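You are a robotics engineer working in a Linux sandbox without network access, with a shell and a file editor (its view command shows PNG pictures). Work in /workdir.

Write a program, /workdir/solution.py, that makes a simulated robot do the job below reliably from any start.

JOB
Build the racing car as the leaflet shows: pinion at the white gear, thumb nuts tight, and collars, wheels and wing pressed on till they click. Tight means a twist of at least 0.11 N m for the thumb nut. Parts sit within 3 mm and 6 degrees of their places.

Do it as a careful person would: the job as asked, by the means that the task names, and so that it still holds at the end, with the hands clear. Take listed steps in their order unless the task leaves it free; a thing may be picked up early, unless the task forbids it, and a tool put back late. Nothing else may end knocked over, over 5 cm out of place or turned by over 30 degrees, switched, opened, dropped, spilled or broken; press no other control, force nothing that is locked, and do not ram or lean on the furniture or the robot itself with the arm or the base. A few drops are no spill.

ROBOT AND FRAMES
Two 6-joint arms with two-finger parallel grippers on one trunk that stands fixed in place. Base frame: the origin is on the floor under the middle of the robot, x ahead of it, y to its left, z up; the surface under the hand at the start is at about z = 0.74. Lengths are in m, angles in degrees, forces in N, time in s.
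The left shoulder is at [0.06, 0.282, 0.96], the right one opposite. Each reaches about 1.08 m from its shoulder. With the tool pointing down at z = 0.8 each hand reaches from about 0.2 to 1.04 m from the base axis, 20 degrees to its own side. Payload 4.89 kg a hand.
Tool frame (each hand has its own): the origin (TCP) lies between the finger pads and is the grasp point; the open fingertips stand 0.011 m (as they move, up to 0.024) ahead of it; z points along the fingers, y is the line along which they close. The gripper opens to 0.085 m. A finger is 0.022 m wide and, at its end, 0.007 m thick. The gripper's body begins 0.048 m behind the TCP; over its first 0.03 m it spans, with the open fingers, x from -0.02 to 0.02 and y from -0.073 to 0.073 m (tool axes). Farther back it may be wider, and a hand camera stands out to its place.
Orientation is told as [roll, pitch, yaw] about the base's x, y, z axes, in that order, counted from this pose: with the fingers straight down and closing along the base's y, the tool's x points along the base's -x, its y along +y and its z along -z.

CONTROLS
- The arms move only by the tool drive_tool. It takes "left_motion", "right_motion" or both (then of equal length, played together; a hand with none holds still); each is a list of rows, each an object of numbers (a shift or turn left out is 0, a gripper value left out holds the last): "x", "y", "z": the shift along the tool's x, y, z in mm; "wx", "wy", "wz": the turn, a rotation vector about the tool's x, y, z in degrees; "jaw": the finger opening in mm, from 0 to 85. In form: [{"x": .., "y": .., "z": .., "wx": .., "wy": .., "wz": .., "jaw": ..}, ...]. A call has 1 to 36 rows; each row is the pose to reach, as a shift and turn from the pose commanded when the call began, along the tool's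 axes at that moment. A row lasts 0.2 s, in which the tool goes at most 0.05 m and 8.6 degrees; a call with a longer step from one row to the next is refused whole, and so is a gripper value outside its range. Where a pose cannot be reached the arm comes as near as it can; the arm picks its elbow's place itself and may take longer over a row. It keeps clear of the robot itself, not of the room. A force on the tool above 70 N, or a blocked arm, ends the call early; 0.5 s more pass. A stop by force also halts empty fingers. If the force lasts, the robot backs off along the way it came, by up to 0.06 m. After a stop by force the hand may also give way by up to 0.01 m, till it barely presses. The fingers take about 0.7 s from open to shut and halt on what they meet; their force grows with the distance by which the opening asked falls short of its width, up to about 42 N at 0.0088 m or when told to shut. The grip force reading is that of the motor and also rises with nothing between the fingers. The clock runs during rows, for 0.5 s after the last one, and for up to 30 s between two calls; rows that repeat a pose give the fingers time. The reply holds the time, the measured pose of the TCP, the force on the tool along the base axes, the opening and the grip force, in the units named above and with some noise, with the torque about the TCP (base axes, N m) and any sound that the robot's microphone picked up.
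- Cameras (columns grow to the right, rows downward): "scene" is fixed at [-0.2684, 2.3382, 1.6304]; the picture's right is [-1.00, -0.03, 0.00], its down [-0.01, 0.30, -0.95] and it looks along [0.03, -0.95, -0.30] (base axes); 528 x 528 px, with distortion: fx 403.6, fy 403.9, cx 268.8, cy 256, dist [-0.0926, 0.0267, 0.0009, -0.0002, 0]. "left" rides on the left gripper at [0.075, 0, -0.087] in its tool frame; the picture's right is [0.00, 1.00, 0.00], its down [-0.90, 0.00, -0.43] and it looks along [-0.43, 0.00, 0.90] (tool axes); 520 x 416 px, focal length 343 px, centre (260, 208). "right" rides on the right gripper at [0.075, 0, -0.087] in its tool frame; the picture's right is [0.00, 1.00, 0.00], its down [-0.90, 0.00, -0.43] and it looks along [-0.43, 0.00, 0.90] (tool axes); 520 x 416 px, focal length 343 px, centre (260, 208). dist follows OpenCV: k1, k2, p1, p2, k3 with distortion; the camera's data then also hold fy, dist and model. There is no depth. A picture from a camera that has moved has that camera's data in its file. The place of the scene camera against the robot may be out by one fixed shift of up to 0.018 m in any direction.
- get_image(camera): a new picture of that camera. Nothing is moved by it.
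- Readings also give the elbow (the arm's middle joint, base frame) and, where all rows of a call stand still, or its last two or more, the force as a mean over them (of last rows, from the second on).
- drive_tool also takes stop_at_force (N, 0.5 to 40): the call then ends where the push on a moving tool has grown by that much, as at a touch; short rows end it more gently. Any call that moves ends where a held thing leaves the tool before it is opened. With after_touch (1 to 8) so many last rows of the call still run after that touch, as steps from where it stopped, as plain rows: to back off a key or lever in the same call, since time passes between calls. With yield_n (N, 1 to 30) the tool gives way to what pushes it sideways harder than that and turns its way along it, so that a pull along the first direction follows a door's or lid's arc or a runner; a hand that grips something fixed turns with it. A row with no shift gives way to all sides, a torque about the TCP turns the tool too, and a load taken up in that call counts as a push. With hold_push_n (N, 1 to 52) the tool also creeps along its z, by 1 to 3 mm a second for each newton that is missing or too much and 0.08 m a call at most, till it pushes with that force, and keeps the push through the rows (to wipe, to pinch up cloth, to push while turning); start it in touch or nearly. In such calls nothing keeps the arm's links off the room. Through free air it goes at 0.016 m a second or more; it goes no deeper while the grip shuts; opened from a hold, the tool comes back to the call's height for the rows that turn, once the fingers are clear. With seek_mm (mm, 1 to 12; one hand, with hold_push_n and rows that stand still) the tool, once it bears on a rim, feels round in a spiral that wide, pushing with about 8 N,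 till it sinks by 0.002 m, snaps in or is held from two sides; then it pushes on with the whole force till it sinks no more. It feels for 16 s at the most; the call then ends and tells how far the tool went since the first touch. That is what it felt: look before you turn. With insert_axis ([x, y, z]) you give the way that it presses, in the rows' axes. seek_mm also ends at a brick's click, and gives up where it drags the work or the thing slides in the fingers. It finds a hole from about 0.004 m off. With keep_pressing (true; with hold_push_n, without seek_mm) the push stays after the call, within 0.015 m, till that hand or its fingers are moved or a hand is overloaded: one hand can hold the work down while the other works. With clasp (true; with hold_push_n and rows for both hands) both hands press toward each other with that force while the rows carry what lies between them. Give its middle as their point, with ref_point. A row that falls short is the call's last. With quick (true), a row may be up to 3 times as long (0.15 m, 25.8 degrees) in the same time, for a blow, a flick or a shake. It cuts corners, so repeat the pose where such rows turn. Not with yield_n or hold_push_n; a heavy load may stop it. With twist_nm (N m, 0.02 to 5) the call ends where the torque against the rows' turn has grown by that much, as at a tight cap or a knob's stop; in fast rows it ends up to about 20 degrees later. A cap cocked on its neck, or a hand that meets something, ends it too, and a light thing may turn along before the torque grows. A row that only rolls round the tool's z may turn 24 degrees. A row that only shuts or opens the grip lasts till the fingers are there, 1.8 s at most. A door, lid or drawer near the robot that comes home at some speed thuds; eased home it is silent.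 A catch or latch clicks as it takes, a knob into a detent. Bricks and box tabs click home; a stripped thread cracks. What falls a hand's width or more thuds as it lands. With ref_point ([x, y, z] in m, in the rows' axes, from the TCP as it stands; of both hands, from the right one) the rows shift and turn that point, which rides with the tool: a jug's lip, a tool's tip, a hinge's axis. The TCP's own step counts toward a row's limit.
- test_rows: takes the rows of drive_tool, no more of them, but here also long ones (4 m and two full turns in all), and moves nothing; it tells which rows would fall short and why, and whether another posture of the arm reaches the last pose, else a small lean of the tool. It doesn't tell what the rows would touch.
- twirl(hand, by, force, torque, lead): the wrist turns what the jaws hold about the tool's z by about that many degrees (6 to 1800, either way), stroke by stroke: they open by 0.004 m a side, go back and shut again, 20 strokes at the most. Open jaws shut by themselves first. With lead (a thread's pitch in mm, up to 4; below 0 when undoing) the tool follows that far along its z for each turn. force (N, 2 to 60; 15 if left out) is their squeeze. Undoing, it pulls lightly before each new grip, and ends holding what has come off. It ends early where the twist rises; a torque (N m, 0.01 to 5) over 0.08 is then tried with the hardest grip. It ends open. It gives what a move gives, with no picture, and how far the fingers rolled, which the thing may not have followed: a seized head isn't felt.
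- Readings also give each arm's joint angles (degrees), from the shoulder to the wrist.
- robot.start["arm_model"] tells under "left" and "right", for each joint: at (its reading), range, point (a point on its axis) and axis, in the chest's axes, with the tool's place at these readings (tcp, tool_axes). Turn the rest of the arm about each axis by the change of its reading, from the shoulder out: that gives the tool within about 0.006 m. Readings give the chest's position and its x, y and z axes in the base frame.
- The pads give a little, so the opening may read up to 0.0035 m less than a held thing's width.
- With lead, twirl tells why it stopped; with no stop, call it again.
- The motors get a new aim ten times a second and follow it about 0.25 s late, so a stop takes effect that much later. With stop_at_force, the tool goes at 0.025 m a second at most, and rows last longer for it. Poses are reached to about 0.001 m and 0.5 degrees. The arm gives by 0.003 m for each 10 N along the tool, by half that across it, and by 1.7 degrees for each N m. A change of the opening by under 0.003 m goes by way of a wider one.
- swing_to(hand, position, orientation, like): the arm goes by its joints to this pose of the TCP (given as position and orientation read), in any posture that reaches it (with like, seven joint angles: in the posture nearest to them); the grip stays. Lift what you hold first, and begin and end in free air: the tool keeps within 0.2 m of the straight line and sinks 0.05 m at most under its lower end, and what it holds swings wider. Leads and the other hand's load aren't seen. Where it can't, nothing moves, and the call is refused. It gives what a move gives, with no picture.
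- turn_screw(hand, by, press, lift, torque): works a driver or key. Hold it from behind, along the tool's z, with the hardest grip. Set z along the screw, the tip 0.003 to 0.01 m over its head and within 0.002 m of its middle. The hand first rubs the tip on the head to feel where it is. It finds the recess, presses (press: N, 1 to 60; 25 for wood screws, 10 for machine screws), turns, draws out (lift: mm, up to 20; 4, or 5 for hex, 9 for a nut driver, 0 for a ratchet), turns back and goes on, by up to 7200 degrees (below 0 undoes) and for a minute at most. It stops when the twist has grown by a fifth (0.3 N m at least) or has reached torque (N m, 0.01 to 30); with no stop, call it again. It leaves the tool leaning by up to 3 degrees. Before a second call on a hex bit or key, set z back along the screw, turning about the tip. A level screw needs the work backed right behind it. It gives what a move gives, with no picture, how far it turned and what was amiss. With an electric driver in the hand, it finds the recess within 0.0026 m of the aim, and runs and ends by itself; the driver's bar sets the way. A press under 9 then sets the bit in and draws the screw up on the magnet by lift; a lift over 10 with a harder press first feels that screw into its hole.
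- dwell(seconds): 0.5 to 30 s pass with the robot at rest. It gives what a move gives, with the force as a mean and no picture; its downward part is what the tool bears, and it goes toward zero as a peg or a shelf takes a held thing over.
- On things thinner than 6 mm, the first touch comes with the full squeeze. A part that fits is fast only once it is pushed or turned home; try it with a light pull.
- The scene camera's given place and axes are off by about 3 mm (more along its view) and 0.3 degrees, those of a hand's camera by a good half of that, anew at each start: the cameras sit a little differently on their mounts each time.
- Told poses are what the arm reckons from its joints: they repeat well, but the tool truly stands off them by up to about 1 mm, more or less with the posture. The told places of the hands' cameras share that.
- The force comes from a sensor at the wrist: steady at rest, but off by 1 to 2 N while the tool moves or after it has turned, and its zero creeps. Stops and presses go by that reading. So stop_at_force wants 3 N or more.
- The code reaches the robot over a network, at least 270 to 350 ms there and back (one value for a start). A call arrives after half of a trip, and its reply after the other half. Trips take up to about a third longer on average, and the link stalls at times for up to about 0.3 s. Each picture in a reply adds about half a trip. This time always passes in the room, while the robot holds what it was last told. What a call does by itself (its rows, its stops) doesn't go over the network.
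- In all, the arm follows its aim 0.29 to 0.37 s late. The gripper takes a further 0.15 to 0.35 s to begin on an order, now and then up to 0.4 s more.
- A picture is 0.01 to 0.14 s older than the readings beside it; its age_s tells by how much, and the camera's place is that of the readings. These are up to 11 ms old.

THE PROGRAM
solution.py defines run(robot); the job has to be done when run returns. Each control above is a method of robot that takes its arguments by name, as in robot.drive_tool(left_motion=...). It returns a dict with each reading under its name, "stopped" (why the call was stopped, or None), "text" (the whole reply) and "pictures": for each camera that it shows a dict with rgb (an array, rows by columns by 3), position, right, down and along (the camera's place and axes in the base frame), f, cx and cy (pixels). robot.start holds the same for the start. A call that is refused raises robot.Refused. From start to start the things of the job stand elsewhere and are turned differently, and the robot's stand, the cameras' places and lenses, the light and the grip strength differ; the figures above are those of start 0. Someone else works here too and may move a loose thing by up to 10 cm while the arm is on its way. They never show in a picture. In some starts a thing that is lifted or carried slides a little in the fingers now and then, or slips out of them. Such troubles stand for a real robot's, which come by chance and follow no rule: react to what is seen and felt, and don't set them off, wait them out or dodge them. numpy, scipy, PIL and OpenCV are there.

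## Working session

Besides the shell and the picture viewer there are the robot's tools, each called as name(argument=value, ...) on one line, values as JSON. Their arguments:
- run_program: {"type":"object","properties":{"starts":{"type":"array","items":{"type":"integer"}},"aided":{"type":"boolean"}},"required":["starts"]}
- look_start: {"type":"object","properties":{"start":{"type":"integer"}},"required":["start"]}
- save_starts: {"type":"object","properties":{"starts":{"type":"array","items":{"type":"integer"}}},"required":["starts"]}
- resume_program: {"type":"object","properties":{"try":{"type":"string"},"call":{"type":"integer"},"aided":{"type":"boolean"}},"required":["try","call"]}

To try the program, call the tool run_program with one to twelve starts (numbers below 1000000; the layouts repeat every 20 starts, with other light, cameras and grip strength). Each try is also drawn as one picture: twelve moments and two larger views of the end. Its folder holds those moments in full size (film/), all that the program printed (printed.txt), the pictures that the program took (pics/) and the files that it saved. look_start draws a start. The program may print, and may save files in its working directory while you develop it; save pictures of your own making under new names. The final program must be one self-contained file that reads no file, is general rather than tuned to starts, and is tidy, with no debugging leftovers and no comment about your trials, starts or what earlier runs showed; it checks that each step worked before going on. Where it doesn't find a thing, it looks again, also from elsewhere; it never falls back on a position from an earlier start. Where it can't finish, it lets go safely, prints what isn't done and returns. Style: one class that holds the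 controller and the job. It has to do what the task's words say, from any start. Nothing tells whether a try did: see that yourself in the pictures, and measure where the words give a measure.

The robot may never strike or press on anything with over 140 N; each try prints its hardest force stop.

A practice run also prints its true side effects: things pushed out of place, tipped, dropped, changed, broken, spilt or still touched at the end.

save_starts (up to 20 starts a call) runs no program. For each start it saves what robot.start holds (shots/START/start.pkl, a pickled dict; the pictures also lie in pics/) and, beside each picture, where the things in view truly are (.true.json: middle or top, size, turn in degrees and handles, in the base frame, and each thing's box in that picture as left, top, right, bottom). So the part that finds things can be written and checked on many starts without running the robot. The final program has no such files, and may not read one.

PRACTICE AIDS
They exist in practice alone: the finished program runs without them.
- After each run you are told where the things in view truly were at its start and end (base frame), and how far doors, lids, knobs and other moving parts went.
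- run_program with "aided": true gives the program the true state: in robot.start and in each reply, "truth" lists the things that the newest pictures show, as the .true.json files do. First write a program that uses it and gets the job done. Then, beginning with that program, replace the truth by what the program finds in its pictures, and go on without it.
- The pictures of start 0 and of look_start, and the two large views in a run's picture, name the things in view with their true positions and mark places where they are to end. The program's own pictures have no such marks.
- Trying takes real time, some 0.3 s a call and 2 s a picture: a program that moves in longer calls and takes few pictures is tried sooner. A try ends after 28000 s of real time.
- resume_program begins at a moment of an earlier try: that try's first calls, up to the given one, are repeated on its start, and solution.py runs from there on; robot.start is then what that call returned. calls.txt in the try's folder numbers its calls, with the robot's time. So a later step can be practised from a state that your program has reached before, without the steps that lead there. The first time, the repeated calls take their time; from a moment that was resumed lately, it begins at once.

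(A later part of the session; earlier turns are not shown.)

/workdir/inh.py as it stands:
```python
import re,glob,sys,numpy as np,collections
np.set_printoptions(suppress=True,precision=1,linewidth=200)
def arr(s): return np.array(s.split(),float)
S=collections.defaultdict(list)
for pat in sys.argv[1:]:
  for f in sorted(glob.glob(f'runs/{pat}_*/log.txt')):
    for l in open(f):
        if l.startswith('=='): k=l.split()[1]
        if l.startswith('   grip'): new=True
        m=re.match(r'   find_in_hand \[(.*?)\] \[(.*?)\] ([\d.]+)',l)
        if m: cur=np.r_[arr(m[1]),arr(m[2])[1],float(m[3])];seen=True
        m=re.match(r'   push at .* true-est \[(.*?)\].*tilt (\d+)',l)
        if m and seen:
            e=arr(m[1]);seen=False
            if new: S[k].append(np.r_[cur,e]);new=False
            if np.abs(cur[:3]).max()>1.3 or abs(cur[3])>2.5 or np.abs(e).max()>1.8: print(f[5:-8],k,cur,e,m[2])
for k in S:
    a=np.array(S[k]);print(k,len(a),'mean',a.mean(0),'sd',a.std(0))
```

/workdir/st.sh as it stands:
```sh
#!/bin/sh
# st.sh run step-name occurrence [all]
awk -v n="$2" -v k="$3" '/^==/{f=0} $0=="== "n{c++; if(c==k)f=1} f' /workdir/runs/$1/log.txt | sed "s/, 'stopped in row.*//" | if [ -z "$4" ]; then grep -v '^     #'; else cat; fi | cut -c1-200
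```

```bash
cd /workdir; ./st.sh 014_start123 wing 1 ; ./st.sh 014_start139 wing 1 all | head -60
```

```text
== wing
   refine True [-0.9  1.2 -0.   0.   0.  -0.2] 0.55 true-est [ 0. -0.  0.] yaw -92.0/-92.5 tilt 0
   grip left cost 6.0 w 32 slant 0 relay False cam [-1.  0. -0.] [ 0.   0.7 23.6]
   find_in_hand [-0.1  0.4 -0.1] [ 0.  -0.1 -0. ] 0.53
   push at [-0.1  0.4  0.1] true-est [-1.2 -0.9 11.1] yaw -90.0/-90.3 tilt 1
   pushed False off [0.2 0.7 9.7]
  !! jam
   find_in_hand [ 0.  0. -0.] [ 0.  0. -0.] 0.51
   push at [0.1 0.1 0.1] true-est [-1.2  0.3  0.2] yaw -90.0/-90.3 tilt 0
   pushed False off [0.1 1.3 9.4]
  !! jam
   find_in_hand [ 0.  0. -0.] [0. 0. 0.] 0.52
   push at [ 0.1 -0.1  0.1] true-est [-0.7  0.2 -0.1] yaw -90.0/-90.3 tilt 0
   pushed False off [-0.2  0.9 10.2]
  !! jam
   find_in_hand [ 0. -0. -0.] [ 0. -0. -0.] 0.53
   push at [ 0.3 -0.3  0.1] true-est [-1.  -0.4  0.6] yaw -90.0/-90.3 tilt 1
   pushed False off [-1.  -0.3 10.8]
  !! jam
   find_in_hand [-0. -0. -0.] [ 0.  0. -0.] 0.51
   push at [ 0.5 -0.3  0.1] true-est [-1.2  0.3  0.2] yaw -90.0/-90.3 tilt 0
   pushed False off [-0.1 -0.2 10.9]
  !! jam
   find_in_hand [ 0. -0. -0.] [ 0. -0. -0.] 0.52
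   push at [1.  0.3 0.1] true-est [-1.3 -0.6  0.7] yaw -90.0/-90.3 tilt 0
   pushed False off [-0.3  1.   8.7]
  !! jam
   find_in_hand [ 0. -0. -0.] [ 0. -0. -0.] 0.52
   push at [1.  0.1 0.2] true-est [-0.7 -0.1 -0. ] yaw -90.0/-90.2 tilt 0
   pushed False off [ 0.6 -0.  10.8]
  !! jam
   find_in_hand [-0.  0. -0.] [ 0. -0.  0.] 0.51
   push at [0.2 0.  0.1] true-est [-0.3 -0.3 -0. ] yaw -90.0/-90.1 tilt 0
   pushed False off [-0.4  0.9  9.7]
  !! jam
   find_in_hand [-0.  0. -0.] [ 0.  0. -0.] 0.52
   push at [ 0.3 -0.2  0.2] true-est [-0.3  0.5  0.2] yaw -91.0/-90.6 tilt 0
   pushed False off [-0.1  0.2 10.7]
  !! jam
   find_in_hand [ 0. -0. -0.] [0. 0. 0.] 0.51
   push at [-0.  -1.6  0.1] true-est [-1.  -0.1  0.5] yaw -90.0/-90.2 tilt 1
   pushed False off [ 0.  -0.2 11. ]
  !! jam
   find_in_hand [ 0. -0. -0.] [ 0. -0. -0.] 0.52
   push at [ 1.4 -1.1  0.1] true-est [-0.8  0.1  0.7] yaw -90.0/-90.2 tilt 0
   pushed False off [ 0.6 -0.  10.8]
  !! jam
   find_in_hand [ 0.  0. -0.] [ 0. -0. -0.] 0.51
   push at [-1.4  0.2  0.1] true-est [-0.2  0.1 -0.1] yaw -90.0/-90.1 tilt 0
   pushed False off [-0.1  0.3 10.7]
  !! jam
   find_in_hand [-0. -0. -0.] [ 0.  0. -0.] 0.50
   push at [-1.2 -1.4  0.1] true-est [-1.1 -0.7  0.2] yaw -90.0/-89.6 tilt 1
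   pushed False off [ 0.6  0.7 10.9]
  !! jam
   find_in_hand [ 0.  0. -0.] [ 0. -0. -0.] 0.52
   push at [ 1.2 -1.5  0. ] true-est [-0.4  0.2  0.2] yaw -90.0/-90.1 tilt 0
   pushed False off [-0.3  0.3 10.8]
  !! jam
  !! regrip
   refine True [-0.1 -0.8  0.  -0.   0.   0. ] 0.52 true-est [ 1.1 -0.2 -0. ] yaw 0.0/0.0 tilt 0
   grip left cost 4.6 w 32 slant 0 relay False cam [-1.  0. -0.] [ 0.   0.7 23.6]
   find_in_hand [-0.2  0.3 -0.1] [ 0.   0.1 -0. ] 0.51
   push at [ 0.  -0.2  0.1] true-est [-0.3 -0.8  8.6] yaw -90.0/-90.4 tilt 0
   pushed True off [-0.2  1.6 -0.1]
   sits True [ 0.2  1.1  0.4 -1.5  0.2 -0.1] 0.60 true-est [0.5 0.3 0.8] yaw -90.0/-90.0 tilt 0
cpu 64.144666714
== wing
     #309 t=1037.2 drive l 27  p=[-160.6  127.2   74.9] F=[-4.1  2.  -6.2] w=85.2 
     #310 photo left
   refine True [-0.8  0.2  0.  -0.   0.   0.4] 0.51 true-est [-0.2 -0.5  0. ] yaw -91.0/-90.9 tilt 0
   grip left cost 6.2 w 32 slant 0 relay False cam [-1.  0. -0.] [ 0.   0.7 23.6]
     #311 t=1040.3 drive l 2  p=[-160.5  127.2   74.9] F=[-3.6  2.1 -6. ] w=46.0 
     #312 t=1041.8 drive l 3  p=[-161.6  127.2   53.7] F=[-3.3  2.3 -5.9] w=46.0 
     #313 t=1044.8 drive l 10 [8] p=[-160.3  127.5    9.8] F=[0.4 0.  0.6] w=46.0 
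     #314 t=1047.2 drive l 2  p=[-160.4  127.5   10. ] F=[ 0.3 -0.1  0.8] w=32.0 
     #315 t=1049.4 drive l 6 [14] p=[-160.6  128.1   31. ] F=[-0.7  0.  -0.9] w=32.0 
     #316 t=1053.1 drive l 13  p=[  1.3 127.5 106.7] F=[-0.2 -0.3 -0.8] w=32.0 
     #317 photo left
   find_in_hand [0.  0.1 0. ] [ 0.   0.3 -0. ] 0.46
     #318 t=1055.7 drive l 4 [8] p=[  0.1 127.1  96.3] F=[ 0.1  0.3 -0.1] w=32.0 
   push at [ 0.1 -0.2 -0. ] true-est [-0.7 -1.1 10.5] yaw -90.0/-89.7 tilt 0
     #319 t=1057.3 drive l 3 [8] p=[  0.  127.2  91.5] F=[-0.1 -0.5 -0.2] w=32.0 
     #320 t=1059.8 drive l 17 [4] p=[  0.8 127.5  88.9] F=[1.2 0.3 0.6] w=32.0 {'stopped': 'touch row 8 '
   pushed False off [ 0.3  0.4 10.3]
  !! jam
     #321 t=1061.3 drive l 3 [20] p=[  0.7 126.5  96.3] F=[ 0.1 -0.1 -0.6] w=32.0 
     #322 photo left
   find_in_hand [0. 0. 0.] [ 0. -0.  0.] 0.45
   push at [-0.2 -0.5  0. ] true-est [-1.1 -0.3  0.6] yaw -90.0/-90.2 tilt 1
     #323 t=1063.7 drive l 3 [8] p=[  0.3 126.7  91.4] F=[-0.2  0.1  0.4] w=32.0 
     #324 t=1066.5 drive l 17 [4] p=[  0.1 128.   88.2] F=[ 1.4 -0.3 -1.1] w=32.0 {'stopped': 'touch row 9 '
   pushed False off [-0.1  1.2  9.5]
  !! jam
     #325 t=1068.0 drive l 3 [20] p=[  0.1 125.6  97. ] F=[ 0.6  0.7 -0.1] w=32.0 
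     #326 photo left
   find_in_hand [-0.  0.  0.] [-0. -0. -0.] 0.45
   push at [ 0.  -0.6 -0. ] true-est [-1.2 -1.  -0.1] yaw -90.0/-90.2 tilt 0
     #327 t=1070.3 drive l 3 [8] p=[  0.3 126.9  91.2] F=[-0.1 -0.6  0.7] w=32.0 
     #328 t=1072.8 drive l 17 [4] p=[  0.2 127.6  89. ] F=[1.7 0.1 0.8] w=32.0 {'stopped': 'touch row 8 '
   pushed False off [-0.3  0.9 10.3]
  !! jam
     #329 t=1074.3 drive l 3 [20] p=[  0.7 125.7  96.1] F=[-0.3  0.6 -0.3] w=32.0 
     #330 photo left
   find_in_hand [-0. -0.  0.] [ 0.  -0.1  0. ] 0.44
   push at [-0.  -0.8  0.1] true-est [-1.3 -0.4  0.8] yaw -90.0/-90.2 tilt 0
     #331 t=1076.5 drive l 2 [8] p=[  0.9 126.6  91.6] F=[-0.2  0.3 -0.3] w=32.0 
     #332 t=1079.1 drive l 17 [4] p=[  0.  127.7  88.2] F=[ 3.3 -0.7 -0.6] w=32.0 {'stopped': 'touch row 9 '
   pushed False off [-0.4  1.2  9.4]
  !! jam
     #333 t=1080.7 drive l 3 [20] p=[  0.8 125.1  96.8] F=[-0.1  0.8 -0.6] w=32.0 
     #334 photo left
   find_in_hand [-0.  0.  0.] [-0. -0. -0.] 0.45
   push at [-0.  -1.  -0.1] true-est [-0.8 -0.3  0.2] yaw -90.0/-90.2 tilt 0
     #335 t=1083.1 drive l 3 [8] p=[ -0.3 126.6  92.2] F=[0.5 0.1 0. ] w=32.0 
     #336 t=1085.3 drive l 17 [4] p=[  0.9 126.6  90.2] F=[-0.2  0.2  1.1] w=32.0 {'stopped': 'touch row 7 '
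   pushed False off [ 0.4  0.3 11.5]
  !! jam
     #337 t=1086.9 drive l 3 [20] p=[  0.8 126.3  96.3] F=[ 0.  -0.2 -0.3] w=32.0 
     #338 photo left
   find_in_hand [-0. -0.  0.] [-0.  0.  0.] 0.45
   push at [-0.7 -0.9 -0. ] true-est [-1.  -0.4  0.7] yaw -90.0/-90.3 tilt 0
     #339 t=1089.2 drive l 3 [8] p=[ -1.1 126.3  91.4] F=[ 0.  -0.3  0.7] w=32.0 
     #340 t=1091.9 drive l 17 [4] p=[  0.6 126.5  90.1] F=[-1.   0.   1.6] w=32.0 {'stopped': 'touch row 9 '
   pushed False off [ 0.9  0.1 11.3]
  !! jam
     #341 t=1093.5 drive l 3 [20] p=[ -0.8 125.6  95.5] F=[ 0.9 -0.1  0.2] w=32.0 
```

```bash
cd /workdir; f() { grep -v -e '!! jam' | sed 's/^ *//' | awk '/^find_in_hand/{a=$0;next} /^push at/{b=$0;next} /^pushed/{print substr(a,14,48), "|", substr(b,9,75), "|", substr($0,8);next} {print}'; }; ./st.sh 014_start125 nut 1 | f; ./st.sh 014_start128 nut 1 | f; ./st.sh 014_start128 nut 2 | f | head -36
```

```text
== nut
refine True [  1.6  -0.2  -0.   -0.   -0.  -81. ] 0.68 true-est [ 1.3  1.7 -0.1] yaw -149.0/-81.0 tilt 0
grip right cost 5.6 w 17 slant 0 relay False cam [ 0.5 -0.9 -0. ] [ 0.   0.  21.8]
[ 0.1 -0.1 -0. ] [0.  0.1 0. ] 0.43 | [ 0.2 -0.3 -0.1] true-est [2.1 1.3 9.9] yaw -143.0/-89.7 tilt 0 | False off [-0.  -0.8  9.3]
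[-0.1  0.1  0. ] [ 0. -0. -0.] 0.43 | [ 0.1 -0.2  0. ] true-est [ 1.4  0.9 -0.5] yaw -143.0/-89.7 tilt 1 | False off [-0.3  0.1  9.6]
[0. 0. 0.] [-0.   0.1 -0. ] 0.41 | [0.7 0.3 0.1] true-est [1.3 1.7 0. ] yaw -144.0/-90.1 tilt 1 | False off [ 0.3  0.6 10.3]
[-0.  0.  0.] [ 0.   0.1 -0. ] 0.47 | [ 1.  -0.2  0.1] true-est [ 1.3  1.7 -0.8] yaw -144.0/-89.6 tilt 1 | False off [-0.3 -0.2  9.3]
[ 0. -0.  0.] [ 0.   0.1 -0. ] 0.43 | [-0.4  0.8  0.1] true-est [ 1.3  1.4 -0.6] yaw -144.0/-89.7 tilt 1 | False off [-0.1 -0.4 10.1]
[-0.1  0.   0. ] [-0.   0.1  0. ] 0.44 | [-1.3 -0.9  0. ] true-est [ 1.5  1.2 -0.4] yaw -144.0/-89.7 tilt 1 | False off [-0.5 -0.2 10.6]
[-0. -0.  0.] [-0.   0.1  0. ] 0.46 | [-0.3  1.3  0.1] true-est [ 0.8  1.5 -0.2] yaw -144.0/-89.7 tilt 1 | False off [-0.7  0.3 10.2]
[-0.  0.  0.] [ 0.   0.1 -0. ] 0.44 | [-1.5 -0.   0.1] true-est [ 0.9  1.5 -0.6] yaw -144.0/-89.7 tilt 2 | False off [-0.2  0.3 10.4]
[-0.  0.  0.] [-0.   0.1  0. ] 0.48 | [0.1 1.2 0.1] true-est [ 1.   1.4 -0.4] yaw -144.0/-89.7 tilt 2 | False off [-0.1  0.2 10.4]
[ 0. -0.  0.] [-0.   0.1  0. ] 0.41 | [ 1.7 -0.5  0. ] true-est [ 1.5  1.1 -0.8] yaw -144.0/-89.7 tilt 1 | False off [-0.8 -0.1  9. ]
[ 0. -0.  0.] [-0.   0.1  0. ] 0.41 | [-0.9 -0.9  0.1] true-est [ 1.   1.9 -0.5] yaw -144.0/-89.7 tilt 1 | False off [-0.2  0.4  9.8]
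[-0.  0.  0.] [-0.   0.1  0. ] 0.46 | [ 1.9  0.2 -0. ] true-est [ 1.3  0.8 -0.6] yaw -144.0/-89.7 tilt 2 | False off [ 0.3  0.3 10.6]
[ 0. -0.  0.] [-0.   0.1 -0. ] 0.45 | [-0.7 -1.9 -0. ] true-est [0.4 1.2 0.3] yaw -144.0/-89.7 tilt 2 | False off [0.5 0.4 9.2]
[ 0. -0.  0.] [ 0.   0.2 -0. ] 0.47 | [ 1.8 -1.1  0.1] true-est [0.7 1.2 0.2] yaw -145.0/-90.2 tilt 2 | True off [-0.9  0.1  6.4]
tight True [1.1 1.7 1.5]
sits True [-0.2 -0.9  0.1 -0.3  0.2 -0. ] 0.57 true-est [-1.1  1.1  1.4] yaw 16.0/-90.1 tilt 0
== nut
refine True [  -0.5   -1.2   -0.    -0.    -0.  -162.9] 0.60 true-est [ 0.4  0.1 -0.1] yaw -123.0/-162.9 tilt 0
grip right cost 6.4 w 17 slant 0 relay False cam [ 0.5 -0.9 -0. ] [ 0.   0.  21.8]
[ 0.2 -0.1  0. ] [ 0.  0. -0.] 0.43 | [ 0.2 -0.3 -0.1] true-est [ 1.1  0.9 10.6] yaw 175.0/-90.2 tilt 0 | False off [ 0.2 -0.4  8.7]
[-0.  0. -0.] [-0.  0. -0.] 0.43 | [ 0.3  0.2 -0.3] true-est [ 0.8  0.3 -0.1] yaw 175.0/-90.1 tilt 0 | False off [-0.2 -0.5  9.5]
[-0.  0.  0.] [ 0. -0.  0.] 0.43 | [ 0.8  0.6 -0.4] true-est [ 0.6  0.5 -0.5] yaw 175.0/-89.5 tilt 0 | False off [ 0.  -0.7  9.5]
[ 0. -0. -0.] [0. 0. 0.] 0.42 | [-1.  -0.3 -0.4] true-est [ 0.9 -0.1  0.3] yaw 175.0/-90.0 tilt 0 | False off [ 0.6 -0.3  9.5]
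[-0.  0. -0.] [ 0. -0. -0.] 0.46 | [-0.2  0.8 -0.5] true-est [1.2 0.6 0.2] yaw 175.0/-90.0 tilt 0 | False off [ 0.4 -0.9  9.5]
[0. 0. 0.] [ 0. -0. -0.] 0.46 | [-0.5  1.  -0.3] true-est [ 0.8  0.4 -0.1] yaw 175.0/-90.0 tilt 0 | False off [ 0.  -0.3 10.2]
[0. 0. 0.] [ 0.   0.1 -0. ] 0.44 | [ 0.9  1.2 -0.4] true-est [ 1.1  0.7 -0.1] yaw 175.0/-89.7 tilt 0 | False off [ 0.1 -0.1 10.6]
[-0.  0.  0.] [ 0.  0. -0.] 0.42 | [ 0.5 -1.7 -0.4] true-est [1.2 0.3 0.3] yaw 175.0/-90.0 tilt 0 | True off [0.2 0.1 6.3]
tight True [0.3 0.2 2.1]
sits True [ 0.1 -0.2 -0.   1.  -1.  -0. ] 0.58 true-est [-0.2 -0.5  1.1] yaw 139.0/-90.1 tilt 0
== nut
refine True [-0.6 -1.2 -0.  -0.   0.  80.8] 0.59 true-est [ 0.3  0.8 -0.1] yaw 47.0/80.8 tilt 0
grip right cost 6.6 w 17 slant 0 relay False cam [ 0.5 -0.9 -0. ] [ 0.   0.  21.8]
[0.2 0.  0. ] [0.  0.2 0. ] 0.37 | [-0.   0.1 -0. ] true-est [1.7 0.6 9.1] yaw 11.0/-90.1 tilt 0 | False off [-0.1  0.1 10.5]
[ 0. -0.  0.] [-0.   0.2  0. ] 0.36 | [ 0.6 -0.1 -0.1] true-est [ 1.6  0.3 -0.3] yaw 12.0/-89.7 tilt 0 | False off [-0.3 -1.   9.9]
[ 0. -0.  0.] [0.  0.3 0. ] 0.34 | [ 0.9  0.1 -0.1] true-est [ 1.4  0.2 -0.7] yaw 12.0/-89.6 tilt 0 | False off [ 0.   0.4 10.5]
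[0. 0. 0.] [-0.   0.2  0. ] 0.35 | [ 1.4 -0.6 -0. ] true-est [ 1.7  0.2 -0.4] yaw 11.0/-90.1 tilt 1 | False off [-0.3 -0.9  9.4]
[-0. -0. -0.] [-0.   0.2  0. ] 0.37 | [ 0.4 -0.3 -0.1] true-est [ 1.   0.5 -0.8] yaw 11.0/-90.1 tilt 1 | False off [-0.2  0.  10.4]
[ 0. -0.  0.] [ 0.   0.1 -0. ] 0.31 | [-1.  -0.5 -0.1] true-est [ 1.1  0.7 -0. ] yaw 11.0/-90.1 tilt 1 | False off [-0.   0.1 10.2]
[-0. -0.  0.] [-0.   0.1  0. ] 0.39 | [-0.3  1.1 -0.1] true-est [1.1 0.7 0.1] yaw 11.0/-90.1 tilt 1 | False off [-0.1  0.  10.5]
[ 0. -0. -0.] [ 0.   0.2 -0. ] 0.37 | [ 1.7 -0.1 -0.1] true-est [1.7 0.4 0.2] yaw 11.0/-90.1 tilt 1 | False off [-0.5  0.3 10.5]
[0. 0. 0.] [ 0.   0.1 -0. ] 0.37 | [ 0.8  1.5 -0.2] true-est [1.1 0.8 0. ] yaw 11.0/-90.1 tilt 1 | False off [ 0.1 -0.4 10.5]
[ 0.  0. -0.] [ 0.   0.1 -0. ] 0.36 | [-1.4  0.5 -0.2] true-est [ 1.8  0.3 -0.4] yaw 11.0/-90.1 tilt 1 | False off [-0.  -0.7 10.9]
[-0.  0.  0.] [ 0.   0.1 -0. ] 0.32 | [-1.6  1.  -0.1] true-est [ 1.1  0.8 -0.2] yaw 11.0/-90.1 tilt 1 | False off [-0.1 -0.4 10.7]
[-0.  0.  0.] [ 0.   0.1 -0. ] 0.34 | [ 1.9 -0.6 -0.1] true-est [ 1.1  0.7 -0.5] yaw 11.0/-90.1 tilt 1 | False off [-0.4 -1.   9.3]
[ 0. -0. -0.] [ 0.   0.1 -0. ] 0.33 | [ 2.2 -0.2 -0.1] true-est [ 1.9  0.6 -0.3] yaw 11.0/-89.7 tilt 2 | False off [ 0.2  0.2 10.5]
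[-0. -0.  0.] [ 0.  0. -0.] 0.33 | [-0.5 -1.6 -0.1] true-est [ 1.1  1.  -0. ] yaw 11.0/-89.7 tilt 2 | False off [-0.   0.5 10.6]
!! regrip
refine True [  -1.2    1.    -0.     0.    -0.  -150.6] 0.62 true-est [ 1.1  0.4 -0.1] yaw 56.0/164.4 tilt 0
grip right cost 6.0 w 17 slant 0 relay False cam [ 0.5 -0.9 -0. ] [ 0.   0.  21.8]
[0.2 0.1 0. ] [-0.   0.2  0. ] 0.36 | [ 0.1 -0.1 -0. ] true-est [0.5 0.3 8.8] yaw 42.0/-90.0 tilt 1 | False off [ 0.2 -1.   8.5]
[ 0.1 -0.  -0. ] [-0.   0.2  0. ] 0.40 | [ 0.4 -0.1 -0. ] true-est [1.2 0.2 0. ] yaw 42.0/-90.0 tilt 0 | False off [ 0.1 -0.5  8.9]
[ 0.  0. -0.] [-0.   0.1  0. ] 0.39 | [ 0.   0.3 -0.1] true-est [0.5 0.5 0.2] yaw 42.0/-89.9 tilt 1 | False off [ 0.7  0.  10. ]
[-0. -0.  0.] [-0.   0.1  0. ] 0.39 | [-0.4  0.3 -0.1] true-est [ 1.  -0.   0.5] yaw 42.0/-89.9 tilt 1 | False off [-0.3  0.5 10. ]
[-0. -0.  0.] [-0.   0.1  0. ] 0.41 | [-0.4 -0.1 -0.1] true-est [ 1.  -0.2  0.2] yaw 42.0/-89.9 tilt 0 | False off [-0.3  0.8 10.1]
[0. 0. 0.] [-0.  0.  0.] 0.38 | [ 1.7  0.1 -0.1] true-est [ 1.3 -0.2  0.5] yaw 42.0/-90.3 tilt 1 | False off [-0.  -0.4 10.1]
[ 0. -0. -0.] [-0.   0.1  0. ] 0.37 | [-0.8 -0.6 -0.1] true-est [1.1 0.  0.6] yaw 42.0/-89.8 tilt 0 | False off [-0.4 -0.  10. ]
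[ 0.  0. -0.] [-0.  0.  0.] 0.41 | [ 0.7  1.3 -0.1] true-est [0.9 0.1 0.2] yaw 42.0/-89.8 tilt 1 | False off [-0.3 -0.2 10.2]
[ 0. -0. -0.] [-0.   0.1  0. ] 0.41 | [-0.1 -0.  -0.1] true-est [ 1.1 -0.1  0.3] yaw 42.0/-89.8 tilt 1 | False off [-0.3  0.1 10. ]
[-0.  0. -0.] [-0.   0.1  0. ] 0.34 | [ 1.6  1.1 -0. ] true-est [1.4 0.4 0.2] yaw 42.0/-89.8 tilt 1 | False off [-0.5  0.3 10. ]
[0. 0. 0.] [-0.   0.1  0. ] 0.36 | [-1.9  0.5 -0.1] true-est [1.3 0.8 0.7] yaw 42.0/-89.7 tilt 1 | False off [-0.7 -0.  10.1]
[ 0. -0. -0.] [-0.   0.1  0. ] 0.40 | [-0.3  2.1 -0.1] true-est [1.2 0.2 0.5] yaw 42.0/-89.6 tilt 1 | False off [ 0.3  0.1 10. ]
[-0.  0. -0.] [-0.   0.1  0. ] 0.36 | [-0.7 -1.7 -0.1] true-est [ 1.  -0.2  0. ] yaw 42.0/-90.1 tilt 1 | False off [ 0.7 -0.1  8.9]
[-0. -0.  0.] [-0. -0.  0.] 0.39 | [-1.6  1.6 -0.2] true-est [0.5 0.5 0.1] yaw 42.0/-90.1 tilt 1 | False off [-0.6  0.  10.1]
!! regrip
refine True [-0.7  0.5 -0.  -0.  -0.  -0. ] 0.65 true-est [ 1.2 -0.2 -0.1] yaw -3.0/-135.0 tilt 0
```

```bash
cd /workdir; f() { grep -v -e '!! jam' | sed 's/^ *//' | awk '/^find_in_hand/{a=$0;next} /^push at/{b=$0;next} /^pushed/{print substr(a,14,48), "|", substr(b,9,75), "|", substr($0,8);next} {print}'; }; ./st.sh 014_start123 receiver 1 | f; ./st.sh 014_start125 receiver 1 | f; python inh.py 014
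```

```text
== receiver
refine True [ 0.1 -2.1 -0.  -0.  -0.  -0.2] 0.49 true-est [ 0.9 -0.5 -0.3] yaw 107.0/106.7 tilt 0
grip left cost 7.1 w 20.0 slant 0 relay False cam [ 1. -0. -0.] [-0.   0.  24.4]
!! DROP
find_askew [(0.6, [856.0, 260.0, 746.0, 1.0, -2.0, 109.0]), (0.6, [856.0, 260.0, 746.0, 2.0, -1.0, 109.0])]
!! search
found [-300.3  230.   -20.3    0.     0.  -161.4] true-est [ 0.7 -0.  -0.3] yaw 109.0/108.6 tilt 0
refine True [-0.  -0.8 -0.  -0.  -0.  -0.1] 0.47 true-est [ 0.  -0.3 -0.3] yaw 109.0/108.6 tilt 0
grip left cost 7.1 w 20.0 slant 0 relay False cam [ 1. -0. -0.] [-0.   0.  24.4]
[0.1 0.1 0. ] [ 0. -0.  0.] 0.52 | [ 0.3  0.2 -0.1] true-est [-1.7  1.6  9.9] yaw -90.0/-90.2 tilt 0 | False off [0.6 0.3 4. ]
[-0. -0.  0.] [ 0.  -0.1 -0. ] 0.52 | [ 0.   0.3 -0.1] true-est [0.5 1.2 0.1] yaw -90.0/-90.2 tilt 0 | False off [-0.3  0.3  3.7]
[-0.  0.  0.] [ 0. -0. -0.] 0.56 | [ 0.  -0.4 -0.1] true-est [-0.1  0.3  0.4] yaw -90.0/-90.2 tilt 0 | False off [0.6 0.3 3.7]
[-0. -0.  0.] [ 0.  0. -0.] 0.48 | [-0.5 -0.5 -0.1] true-est [ 0.7  1.3 -0.4] yaw -90.0/-90.2 tilt 0 | False off [0.2 0.3 4. ]
[-0. -0.  0.] [ 0. -0. -0.] 0.46 | [ 0.6  1.5 -0.1] true-est [ 0.2  1.1 -0.4] yaw -90.0/-90.2 tilt 0 | False off [-0.5 -0.7  4.1]
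[-0.  0. -0.] [-0. -0. -0.] 0.60 | [ 0.8 -1.3  0. ] true-est [ 0.7  0.9 -0.3] yaw -90.0/-90.1 tilt 1 | False off [0.2 0.6 4.2]
[-0. -0.  0.] [ 0.  0. -0.] 0.57 | [ 1.   1.5 -0. ] true-est [ 0.3  0.3 -0.4] yaw -90.0/-90.0 tilt 0 | False off [ 0.2 -0.3  4.4]
[ 0.  0. -0.] [0. 0. 0.] 0.56 | [-1.5  0.3 -0. ] true-est [ 0.5  0.7 -0.1] yaw -90.0/-90.0 tilt 0 | False off [ 0.7 -0.2  4.5]
[-0. -0.  0.] [ 0. -0. -0.] 0.62 | [-0.   2.  -0.1] true-est [0.6 0.8 0.5] yaw -90.0/-90.0 tilt 0 | False off [0.5 0.4 5.1]
[ 0. -0.  0.] [ 0. -0. -0.] 0.50 | [ 0.  -1.5 -0.1] true-est [ 0.6  1.2 -0.2] yaw -90.0/-90.0 tilt 0 | False off [ 0.1 -0.4  5.3]
[ 0. -0. -0.] [ 0.  0. -0.] 0.57 | [ 2.  -0.1 -0.1] true-est [ 0.8  0.7 -0.3] yaw -90.0/-90.0 tilt 0 | False off [0.2 0.5 5.3]
[-0. -0.  0.] [ 0.   0.  -0.1] 0.58 | [-1.1  1.4 -0.1] true-est [ 0.4  0.5 -0.4] yaw -90.0/-89.9 tilt 0 | False off [ 0.2 -0.1  4.5]
[0. 0. 0.] [-0.  0.  0.] 0.59 | [-1.3 -1.1 -0.1] true-est [0.4 0.7 0.3] yaw -90.0/-90.0 tilt 0 | False off [ 0.3 -0.2  5.3]
[ 0. -0.  0.] [ 0. -0. -0.] 0.56 | [-1.8 -0.1 -0.1] true-est [0.  0.4 0.3] yaw -90.0/-89.9 tilt 1 | False off [0.1 1.  5.1]
!! regrip
refine True [-0.4  0.1 -0.  -0.  -0.  -0.3] 0.62 true-est [ 0.8  0.3 -0.3] yaw 135.0/134.7 tilt 0
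grip left cost 6.0 w 20.0 slant 0 relay False cam [ 1. -0. -0.] [-0.   0.  24.4]
[ 0.1  0.  -0. ] [-0.   0.2  0. ] 0.53 | [ 0.3  0.2 -0.1] true-est [ 1.3  0.8 11.8] yaw -90.0/-89.9 tilt 0 | True off [-0.1  0.4 -0.2]
sits True [ 0.1  0.5  0.2 -0.2  1.2  0. ] 0.73 true-est [0.7 0.5 0.1] yaw -90.0/-90.0 tilt 0
== receiver
refine True [ 1.1 -1.1  0.   0.   0.   0. ] 0.31 true-est [-0.5  1.5 -0.3] yaw -121.0/-121.7 tilt 0
grip left cost 16.6 w 31.5 slant 22 relay True cam [-0.6 -0.7 -0.4] [-0.  -0.  21.7]
!! relay
refine True [-0.2 -1.6  0.   0.  -0.   0.9] 0.52 true-est [-0.7 -0.1 -0.3] yaw -45.0/-44.1 tilt 0
grip left cost 6.3 w 20.0 slant 0 relay False cam [-1.  0. -0.] [-0.   0.  24.4]
[ 0.9 -0.   1.4] [-0.   1.7  0. ] 0.56 | [-0.6  0.1  0.1] true-est [-1.5 -0.7  7.7] yaw -90.0/-90.4 tilt 0 | False off [ 0.7 -0.7  5.7]
[-0. -0.  0.] [-0.   0.1  0. ] 0.58 | [-0.7  0.2  0.2] true-est [-0.4 -0.9 -1.1] yaw -90.0/-90.3 tilt 2 | False off [-0.2 -0.1  4.9]
[-0.  0.  0.] [-0.  0.  0.] 0.57 | [-0.3  0.9  0.2] true-est [ 0.1 -0.9 -0.9] yaw -90.0/-89.8 tilt 2 | False off [ 0.2 -0.3  5.4]
[-0.   0.   0.1] [-0.  0.  0.] 0.57 | [-1.5 -0.6  0.2] true-est [-0.  -0.7 -1. ] yaw -90.0/-90.3 tilt 2 | False off [0.2 0.1 3.9]
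[-0. -0.  0.] [-0. -0.  0.] 0.57 | [-1.3  1.   0.3] true-est [-0.5 -0.4 -0.9] yaw -90.0/-90.3 tilt 2 | False off [ 0.2 -0.2  5.7]
[-0. -0.  0.] [-0. -0.  0.] 0.55 | [-2.2  0.4  0.3] true-est [-0.6 -0.1 -1.1] yaw -90.0/-90.3 tilt 2 | False off [ 0.2 -0.1  4.8]
[ 0. -0. -0.] [-0.  0.  0.] 0.59 | [-0.7 -1.4  0.4] true-est [-0.2 -0.6 -1.3] yaw -90.0/-89.8 tilt 2 | False off [0.1 0.8 4.8]
[-0.  0.  0.] [-0.  0.  0.] 0.56 | [-0.4  1.8  0.4] true-est [ 0.1 -0.9 -1.2] yaw -90.0/-90.2 tilt 2 | False off [0.5 0.4 6.2]
[-0.  0.  0.] [-0. -0.  0.] 0.55 | [-0.4 -1.9  0.4] true-est [ 0.  -0.4 -1.5] yaw -90.0/-89.9 tilt 2 | False off [-0.1 -0.2  6.1]
[-0. -0.  0.] [-0.  0. -0.] 0.56 | [1.2 0.2 0.4] true-est [-0.  -0.4 -1.2] yaw -90.0/-89.8 tilt 2 | False off [-0.5  0.1  5.2]
[-0.  0. -0.] [-0.  -0.1  0. ] 0.58 | [-1.5  1.8  0.4] true-est [-0.4 -0.  -1.5] yaw -90.0/-89.8 tilt 2 | False off [0.1 0.3 6.1]
[-0.  0.  0.] [-0. -0.  0.] 0.56 | [ 1.  -1.2  0.4] true-est [-0.3 -0.1 -1.2] yaw -90.0/-89.9 tilt 2 | False off [0.5 0.5 5.2]
[-0.  -0.  -0.1] [-0.  -0.1 -0. ] 0.57 | [-1.8 -1.5  0.4] true-est [-0.4 -0.5 -1.5] yaw -90.0/-89.9 tilt 2 | False off [0.3 0.7 4.7]
[ 0. -0.  0.] [ 0.   0.1 -0. ] 0.55 | [ 0.6 -1.6  0.4] true-est [-0.2 -0.1 -1.3] yaw -90.0/-90.3 tilt 2 | False off [-0.6  0.3  5.2]
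!! regrip
refine True [ 0.6 -0.4  0.   0.  -0.  -0.1] 0.60 true-est [-0.6  0.4 -0.3] yaw 0.0/-0.1 tilt 0
grip left cost 5.7 w 20.0 slant 0 relay False cam [-1.  0. -0.] [-0.   0.  24.4]
[ 0.2  0.  -0.1] [-0.  -0.   0.1] 0.55 | [-0.4 -0.2  0.2] true-est [ 1.1 -0.4 10.1] yaw -90.0/-90.3 tilt 0 | True off [0.2 0.3 0.3]
sits True [ 0.3  0.2  0.   0.6 -1.   0.1] 0.51 true-est [-0.2  0.2  0.1] yaw -90.0/-90.1 tilt 0
014_start123 motor [-0.5 -0.1 -0.1  0.1  0.5] [ 0.2 -0.7  9. ] 0
014_start123 controller [ 0.1 -0.  -0.   0.1  0.3] [-0.5 -1.   9.9] 0
014_start123 receiver [ 0.1  0.1  0.  -0.   0.5] [-1.7  1.6  9.9] 0
014_start123 receiver [ 0.1  0.  -0.   0.2  0.5] [ 1.3  0.8 11.8] 0
014_start123 servo [ 0.1  0.   0.  -0.2  0.3] [ 2.  -0.1 10.8] 0
014_start123 battery [-0.   0.   0.  -0.1  0.6] [-0.6 -0.5  8. ] 0
014_start123 brace [-0.1  0.  -0.  -0.1  0.6] [-1.4  0.4  9.9] 0
014_start123 nut [-0.1  0.   0.   0.1  0.5] [-1.1 -0.1  9.7] 1
014_start123 nut [-0.1  0.  -0.   0.2  0.3] [-1.  -1.  12.2] 1
014_start123 bumper [0.4 0.1 0.5 1.1 0.7] [ 0.6 -0.4  9.9] 0
014_start123 collar [-0.3 -0.1 -0.1  0.1  0.3] [-1.1  0.3 10.4] 0
014_start123 collar [ 0.  -0.1 -0.   0.1  0.2] [ 1.3 -0.4 11.2] 0
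014_start123 narrow [-0.  -0.   0.1  0.3  0.8] [-0.5 -0.9  9.9] 90
014_start123 narrow [0.3 0.  0.2 0.4 0.8] [-1.  -0.8  9.9] 90
014_start123 wide [-0.2 -0.   0.1  0.2  0.8] [-1.8 -1.2  9.4] 90
014_start123 wide [ 0.1  0.  -3.3 -4.2  0.9] [-0.6 -0.  12.7] 86
014_start123 wing [-0.1  0.4 -0.1 -0.1  0.5] [-1.2 -0.9 11.1] 1
014_start123 wing [-0.2  0.3 -0.1  0.1  0.5] [-0.3 -0.8  8.6] 0
014_start124 motor [-0.1  0.1 -0.2  0.2  0.5] [-0.3  2.5 10.4] 0
014_start124 controller [ 0.2  0.1 -0.   0.1  0.5] [-0.1 -1.4 10.5] 0
014_start124 receiver [-0.4  0.1 -0.2 -0.1  0.5] [ 0.4 -0.4 11.3] 1
014_start124 servo [ 0.2 -0.   0.  -0.4  0.3] [-0.2 -1.3 10.2] 1
014_start124 battery [ 0.2 -0.1 -0.1 -0.   0.8] [ 0.1 -0.2 10.7] 0
014_start124 brace [-0.1  0.1  3.1  0.5  0.7] [ 1.2 -0.3  4.6] 0
014_start124 nut [-0.2 -0.  -0.   0.1  0.6] [ 0.4 -1.4 11. ] 1
014_start124 nut [ 0.2 -0.  -0.   0.2  0.5] [-0.8 -0.6 11.2] 0
014_start124 bumper [ 0.1  0.  -0.2 -0.2  0.7] [ 0.7 -2.3  9.6] 0
014_start124 collar [ 0.1 -0.1 -0.   0.1  0.5] [-0.7 -1.8 11.8] 0
014_start124 collar [0.5 0.1 0.  0.1 0.2] [1.3 0.  9.7] 1
014_start124 narrow [0.  0.  0.  0.  0.8] [-0.1 -0.7  9.6] 90
014_start124 narrow [ 0.   0.  -0.   0.   0.8] [-1.1 -0.3 10. ] 90
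014_start124 wide [-0.4  0.  -0.1  0.2  0.8] [-0.5 -1.4 10.4] 90
014_start124 wide [ 0.1  0.  -0.1 -0.1  0.8] [-1.6 -1.8 10.5] 90
014_start124 wing [-0.1 -0.3  0.1  0.   0.7] [-1.7 -4.1 10.7] 0
014_start125 motor [-0.1 -0.  -0.1  0.3  0.6] [-0.5 -1.5  8.8] 3
014_start125 controller [-0.2 -0.1  0.1  0.8  0.4] [-1.2  0.4 10.2] 0
014_start125 receiver [ 0.9 -0.   1.4  1.7  0.6] [-1.5 -0.7  7.7] 0
014_start125 receiver [ 0.2  0.  -0.1 -0.   0.6] [ 1.1 -0.4 10.1] 0
014_start125 servo [ 0.3 -0.   0.1  0.2  0.4] [-0.   0.2  9.7] 0
014_start125 battery [ 0.1 -0.1  0.1  0.4  0.8] [ 0.3  1.  11.4] 0
014_start125 brace [-0.8 -0.   3.1  0.2  0.6] [1.4 2.8 8. ] 0
014_start125 nut [ 0.1 -0.1 -0.   0.1  0.4] [2.1 1.3 9.9] 0
014_start125 nut [ 0.  -0.   0.   0.1  0.4] [ 1.   1.9 -0.5] 1
014_start125 nut [-0.7 -0.1 -0.1  0.2  0.6] [ 0.1  1.7 13.5] 1
014_start125 bumper [ 0.3  0.  -0.4 -0.6  0.7] [-2.4  0.  11.1] 0
014_start125 collar [-0.5  0.1 -0.   0.2  0.2] [ 1.9  2.1 10.2] 0
014_start125 collar [-0.2 -0.  -0.1  0.1  0.4] [-1.1 -0.4 10.3] 0
014_start125 narrow [-0.8 -0.   1.7  0.2  0.8] [ 0.3 -0.9  9.5] 90
014_start125 narrow [ 0.6  0.  -1.9 -3.4  0.8] [-1.  -1.6 11. ] 87
014_start125 wide [-0.1  0.   0.8  0.2  0.8] [ 0.7 -1.2 11. ] 90
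014_start125 wide [ 0.4  0.  -0.6 -0.   0.8] [ 0.1 -1.1 10. ] 90
014_start125 wing [ 0.2  0.1 -0.1 -0.6  0.4] [-0.5 -0.3 10.7] 1
014_start127 motor [0.4 0.  0.  0.3 0.4] [-2.2  0.7  8.5] 1
014_start127 controller [-0.1  0.  -0.1  0.1  0.3] [1.2 2.  9.5] 0
014_start127 receiver [-0.1 -0.  -0.1 -0.2  0.4] [-0.2 -0.3 10.5] 1
014_start127 servo [-0.8  0.  -0.  -0.3  0.2] [ 1.7  0.7 10.5] 0
014_start127 battery [-0.  -0.1 -0.3 -0.1  0.7] [-2.3  2.6 10.2] 0
014_start127 brace [ 0.2 -0.   0.  -0.1  0.6] [-1.2  1.7  8.4] 1
014_start127 nut [-1.  -0.1 -0.1  0.2  0.3] [ 1.2  1.5 11.1] 0
014_start127 nut [-0.4 -0.  -0.1  0.   0.4] [ 2.5  1.2 10.4] 0
014_start127 bumper [-0.4  0.1  0.1 -0.1  0.6] [ 1.   0.6 10.6] 0
014_start128 motor [ 0.3 -0.1 -0.1 -0.   0.4] [-0.7  0.   9.4] 0
014_start128 controller [ 0.6 -0.   0.2  0.1  0.4] [ 0.3  0.3 10.2] 0
014_start128 receiver [ 0.4 -0.  -0.  -0.1  0.5] [ 0.8  0.6 10.1] 1
014_start128 servo [-0.1 -0.1  2.5  1.1  0.3] [ 1.2 -0.4  8.4] 0
014_start128 battery [-0.2 -0.1  0.2 -0.1  0.7] [-0.9  0.7 12.1] 1
014_start128 brace [-0.3  0.   0.1  0.5  0.6] [-1.8 -0.6 10.1] 0
014_start128 nut [ 0.2 -0.1  0.   0.   0.4] [ 1.1  0.9 10.6] 0
014_start128 nut [0.2 0.  0.  0.2 0.4] [1.7 0.6 9.1] 0
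014_start128 nut [ 0.  -0.  -0.   0.1  0.3] [ 1.9  0.6 -0.3] 2
014_start128 nut [0.2 0.1 0.  0.2 0.4] [0.5 0.3 8.8] 1
014_start128 nut [0.1 0.1 0.  0.1 0.3] [ 0.8  0.3 10.2] 1
014_start128 bumper [-0.1 -0.  -0.3 -0.7  0.6] [ 1.1  1.  10.1] 0
014_start128 collar [ 0.3 -0.1  0.   0.   0.2] [1.6 0.6 9.3] 1
014_start128 collar [-0.  -0.1 -0.1  0.   0.4] [ 1.2  0.2 10.2] 1
014_start128 narrow [-0.   0.   0.3 -0.1  0.8] [-0.3  0.4  9.7] 90
014_start128 narrow [ 0.1  0.   0.5 -0.1  0.8] [ 0.  -0.9 10.2] 90
014_start128 wide [ 0.3  0.   0.9 -0.1  0.8] [-0.1 -1.1  9.8] 90
014_start128 wide [-0.4 -0.   0.2 -0.2  0.7] [ 0.5  0.3 10. ] 90
014_start128 wing [ 0.4 -0.2 -0.2 -0.   0.5] [-1.3  0.4 10.7] 0
014_start129 motor [ 1.5  0.1 -1.8  1.3  0.6] [-0.4 -0.7 10.3] 0
014_start129 controller [ 0.2 -0.  -0.   3.7  0.5] [ 0.3 -0.4 11.1] 0
014_start129 receiver [0.4 0.  0.1 0.3 0.5] [ 0.2  0.7 10.4] 0
014_start129 servo [ 0.4  0.   0.1 -0.2  0.3] [-1.1  0.3  9.3] 0
014_start129 battery [ 0.2  0.2 -0.1  0.   0.8] [-0.2 -0.  11.3] 0
014_start129 brace [ 0.2  0.1 -0.  -0.1  0.6] [-2.   0.3  9.1] 0
014_start129 nut [-0.   0.  -0.   0.1  0.6] [ 0.5 -0.3 10.1] 0
014_start129 nut [0.2 0.  0.  0.2 0.4] [-0.5 -0.5  9.8] 0
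014_start129 bumper [-0.3 -0.2 -0.5 -0.8  0.6] [ 1.9  0.9 13. ] 2
014_start129 collar [-0.4 -0.  -0.1 -0.   0.4] [ 1.6 -1.  10.4] 0
014_start129 collar [ 0.2 -0.1  0.   0.1  0.2] [-0.4 -1.1  9.7] 0
014_start129 narrow [-0.3  0.   0.1  0.2  0.8] [ 0.  -0.1  9.5] 90
014_start129 narrow [ 0.   0.  -0.   0.1  0.9] [-0.3  0.9 11.5] 90
014_start129 wide [-0.1  0.   0.2  0.3  0.8] [-1.4 -1.   9.8] 90
014_start129 wide [-0.3  0.   0.1  0.1  0.9] [ 0.6 -0.7  9.8] 90
014_start129 wing [ 0.2  0.3 -0.  -0.2  0.5] [ 0.4  0.4 13.1] 0
014_start130 motor [ 1.9 -0.  -1.6  1.3  0.6] [0.3 0.9 9.1] 1
014_start130 controller [-0.1 -0.1 -0.6  3.5  0.5] [-0.5 -1.3 11.4] 0
014_start130 receiver [-0.5 -0.1 -0.1 -0.1  0.5] [-1.  -1.2 10.4] 0
014_start130 servo [ 0.2 -0.1  0.   0.4  0.3] [-1.2  0.9  9.2] 0
014_start130 battery [ 0.1 -0.1 -0.4 -0.   0.7] [-2.2  0.3  8.8] 0
014_start130 brace [-0.1 -0.  -0.1 -0.2  0.6] [-0.9 -0.4 12. ] 0
014_start130 nut [-0.3  0.  -0.   0.1  0.4] [-0.6  0.9 10.5] 0
014_start130 nut [-0.4 -0.1 -0.1  0.1  0.5] [-0.1 -0.7  9.9] 0
014_start130 bumper [ 0.1  0.1 -0.3 -0.5  0.6] [ 0.9 -0.1 10.5] 1
014_start130 collar [ 0.  -0.1 -0.1  0.   0.4] [-0.6  1.1 11.1] 1
014_start130 collar [-0.3 -0.  -0.1  0.1  0.2] [-0.9 -0.3 11.3] 0
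014_start130 narrow [-0.2 -0.  -0.3  0.4  0.8] [-1.9 -1.2  9.7] 90
014_start130 narrow [-0.1 -0.  -0.3  0.2  0.8] [-1.5 -0.8 10.5] 90
014_start130 wide [-0.2 -0.  -3.  -2.5  0.8] [-0.6 -0.8 11.9] 87
014_start130 wide [-0.9 -0.  -0.5  0.1  0.8] [-0.4  0.1 10.2] 90
014_start130 wing [ 0.   0.3 -0.1 -0.2  0.5] [-2.7  0.1 10.8] 0
014_start131 motor [-0.4  0.1 -0.2 -0.3  0.4] [-0.   0.3  8.2] 1
014_start131 controller [ 0.3 -0.  -0.   0.   0.3] [-0.2 -1.  11.3] 0
014_start131 receiver [-0.4 -0.1 -0.1  0.3  0.5] [-2.5 -0.9 10.1] 1
014_start131 servo [ 0.  -0.  -0.   0.   0.3] [ 0.7 -0.3  9.6] 0
014_start132 motor [ 0.1  0.  -0.   0.   0.5] [ 0.5  0.7 12. ] 1
014_start133 motor [-0.5 -0.1 -0.2  0.   0.5] [ 0.1 -1.3 12.6] 55
014_start133 controller [ 0.5  0.  -0.  -0.2  0.5] [ 0.5  0.3 10.4] 0
014_start133 receiver [ 0.1 -0.   0.1  0.2  0.5] [-2.4 -1.  11.4] 1
014_start133 servo [ 0.2 -0.   0.  -0.2  0.3] [-1.3  0.8 11.2] 1
014_start133 battery [ 0.3  0.1 -0.3 -0.2  0.7] [-0.3 -0.6  9.7] 1
014_start133 brace [-0.3  0.  -0.2 -0.7  0.6] [ 0.3  1.2 11. ] 0
014_start133 nut [ 0.2 -0.  -0.   0.1  0.5] [-1.  -0.4  9.7] 0
014_start133 nut [-0.3  0.  -0.   0.   0.5] [ 0.2 -1.1 10.3] 0
014_start133 bumper [-0.2  0.  -0.4 -0.3  0.6] [-1.2  1.5 10.9] 0
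014_start133 collar [ 0.1 -0.  -0.   0.1  0.3] [-1.5  1.5 10.6] 0
014_start133 collar [-0.4  0.1 -0.1  0.1  0.4] [-1.1  0.6 10.4] 0
014_start133 narrow [ 0.   0.  -0.   0.1  0.8] [ 0.1 -1.3 10.8] 90
014_start133 narrow [ 0.3  0.  -0.2  0.3  0.8] [-1.7  0.1 10.3] 90
014_start133 wide [-0.3  0.  -0.2 -0.1  0.8] [-2.2 -0.6 10.5] 90
014_start133 wide [-0.   0.  -0.1 -0.1  0.8] [0.  0.3 9.3] 89
014_start133 wing [-0.9  0.3 -0.   0.1  0.5] [-0.7 -0.8 10.5] 0
014_start138 motor [ 0.1  0.1 -0.1  0.   0.5] [0.9 0.4 8. ] 0
014_start138 controller [-0.3 -0.1  0.1  3.2  0.5] [-1.7 -0.1 10.5] 0
014_start138 receiver [ 0.1  0.1  0.  -0.1  0.5] [ 0.5 -1.1  9.1] 0
014_start138 servo [-0.   0.   0.   0.2  0.3] [ 0.3 -0.6  9.5] 0
014_start138 battery [-0.  -0.2 -0.1 -0.3  0.8] [-1.9  0.3 10.5] 0
014_start138 brace [-0.  -0.   0.  -0.1  0.6] [-1.5  0.5 11.8] 0
014_start138 nut [-0.4 -0.1 -0.1  0.1  0.5] [0.5 2.6 9.4] 0
014_start138 nut [-0.3 -0.  -0.1  0.1  0.6] [ 1.2  1.8 10.2] 0
014_start138 bumper [-0.2  0.1 -0.3 -0.7  0.7] [ 0.4 -0.8 10.5] 1
014_start138 collar [ 0.   0.1 -0.   0.1  0.2] [-0.2  1.8  9.8] 0
014_start138 collar [-0.1 -0.1 -0.   0.1  0.2] [-1.  -0.3  9.6] 0
014_start138 narrow [ 0.1 -0.   0.1 -0.1  0.8] [-1.8  0.8  9.4] 90
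014_start138 narrow [ 0.1 -0.   0.1  0.1  0.8] [-1.   2.4 10. ] 90
014_start138 wide [ 0.1 -0.  -0.  -0.   0.8] [-0.4  0.4 10.1] 90
014_start138 wide [ 0.  -0.1 -0.1  0.2  0.8] [-1.   0.3  9.7] 90
014_start138 wing [ 0.3  0.3 -0.1 -0.1  0.5] [-1.7 -0.6  9.9] 0
014_start139 motor [-0.2 -0.1 -0.1  0.   0.4] [ 0.5  1.3 12.1] 0
014_start139 controller [-0.2  0.  -0.2  1.1  0.4] [-0.2  0.9  9.6] 1
014_start139 receiver [ 0.  -0.1 -0.1 -0.2  0.5] [ 0.  -0.5 10.8] 0
014_start139 servo [ 0.4  0.   0.1 -0.2  0.3] [ 0.1 -0.2 10.7] 0
014_start139 battery [ 0.2 -0.  -0.   0.7  0.8] [-0.5 -1.4 12.1] 0
014_start139 brace [ 0.   0.   0.1 -0.1  0.5] [-0.1 -1.4 10.6] 0
014_start139 nut [-0.2 -0.  -0.1  0.1  0.4] [-0.1  1.4 11.2] 0
014_start139 nut [-0.2 -0.  -0.   0.3  0.4] [ 0.3 -0.1 10.5] 0
014_start139 bumper [-0.1  0.  -0.1 -0.6  0.6] [-0.4 -1.5 10.1] 0
014_start139 collar [ 0.3 -0.1  0.  -0.   0.2] [-0.5 -1.1 10.7] 0
014_start139 collar [-0.1 -0.1 -0.  -0.   0.3] [-1.  -1.  10.8] 0
014_start139 narrow [-0.2 -0.   0.5  0.   0.8] [ 0.5  0.  10. ] 90
014_start139 narrow [ 0.1 -0.   0.4  0.2  0.8] [1.  0.5 8.9] 90
014_start139 wide [-0.   0.  -0.1  0.2  0.7] [-0.1 -0.7  8.3] 90
014_start139 wide [ 0.1 -0.   0.4  0.2  0.7] [-0.6 -1.3  9.9] 90
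014_start139 wing [0.  0.1 0.  0.3 0.5] [-0.7 -1.1 10.5] 0
motor 12 mean [ 0.2  0.  -0.4  0.3  0.5 -0.1  0.2  9.9] sd [0.7 0.1 0.6 0.5 0.1 0.8 1.1 1.5]
controller 11 mean [ 0.1 -0.  -0.   1.1  0.4 -0.2 -0.1 10.4] sd [0.3 0.1 0.2 1.5 0.1 0.8 1.  0.6]
receiver 13 mean [ 0.1  0.   0.1  0.1  0.5 -0.4 -0.2 10.3] sd [0.4 0.1 0.4 0.5 0.  1.2 0.8 1. ]
servo 11 mean [ 0.1 -0.   0.3  0.   0.3  0.2 -0.   9.9] sd [0.3 0.  0.7 0.4 0.  1.1 0.6 0.8]
battery 10 mean [ 0.1 -0.  -0.1  0.   0.7 -0.8  0.2 10.5] sd [0.1 0.1 0.2 0.3 0.1 0.9 1.  1.3]
brace 10 mean [-0.1  0.   0.6 -0.   0.6 -0.6  0.4  9.5] sd [0.3 0.  1.2 0.3 0.  1.2 1.2 2.1]
nut 22 mean [-0.1 -0.  -0.   0.1  0.5  0.4  0.4 10.4] sd [0.3 0.1 0.  0.1 0.1 1.  1.1 1. ]
bumper 10 mean [-0.   0.  -0.2 -0.3  0.6  0.3 -0.1 10.6] sd [0.2 0.1 0.3 0.5 0.  1.2 1.1 0.9]
collar 18 mean [-0.  -0.  -0.   0.1  0.3 -0.1  0.  10.4] sd [0.3 0.1 0.  0.1 0.1 1.1 1.1 0.6]
narrow 18 mean [-0.   0.   0.1 -0.1  0.8 -0.6 -0.2 10. ] sd [0.3 0.  0.6 0.8 0.  0.8 1.  0.6]
wide 18 mean [-0.1 -0.  -0.3 -0.3  0.8 -0.5 -0.6 10.2] sd [0.3 0.  1.1 1.1 0.  0.8 0.7 0.9]
wing 10 mean [-0.   0.2 -0.1 -0.1  0.5 -1.  -0.8 10.7] sd [0.3 0.2 0.1 0.2 0.1 0.8 1.2 1.1]
```

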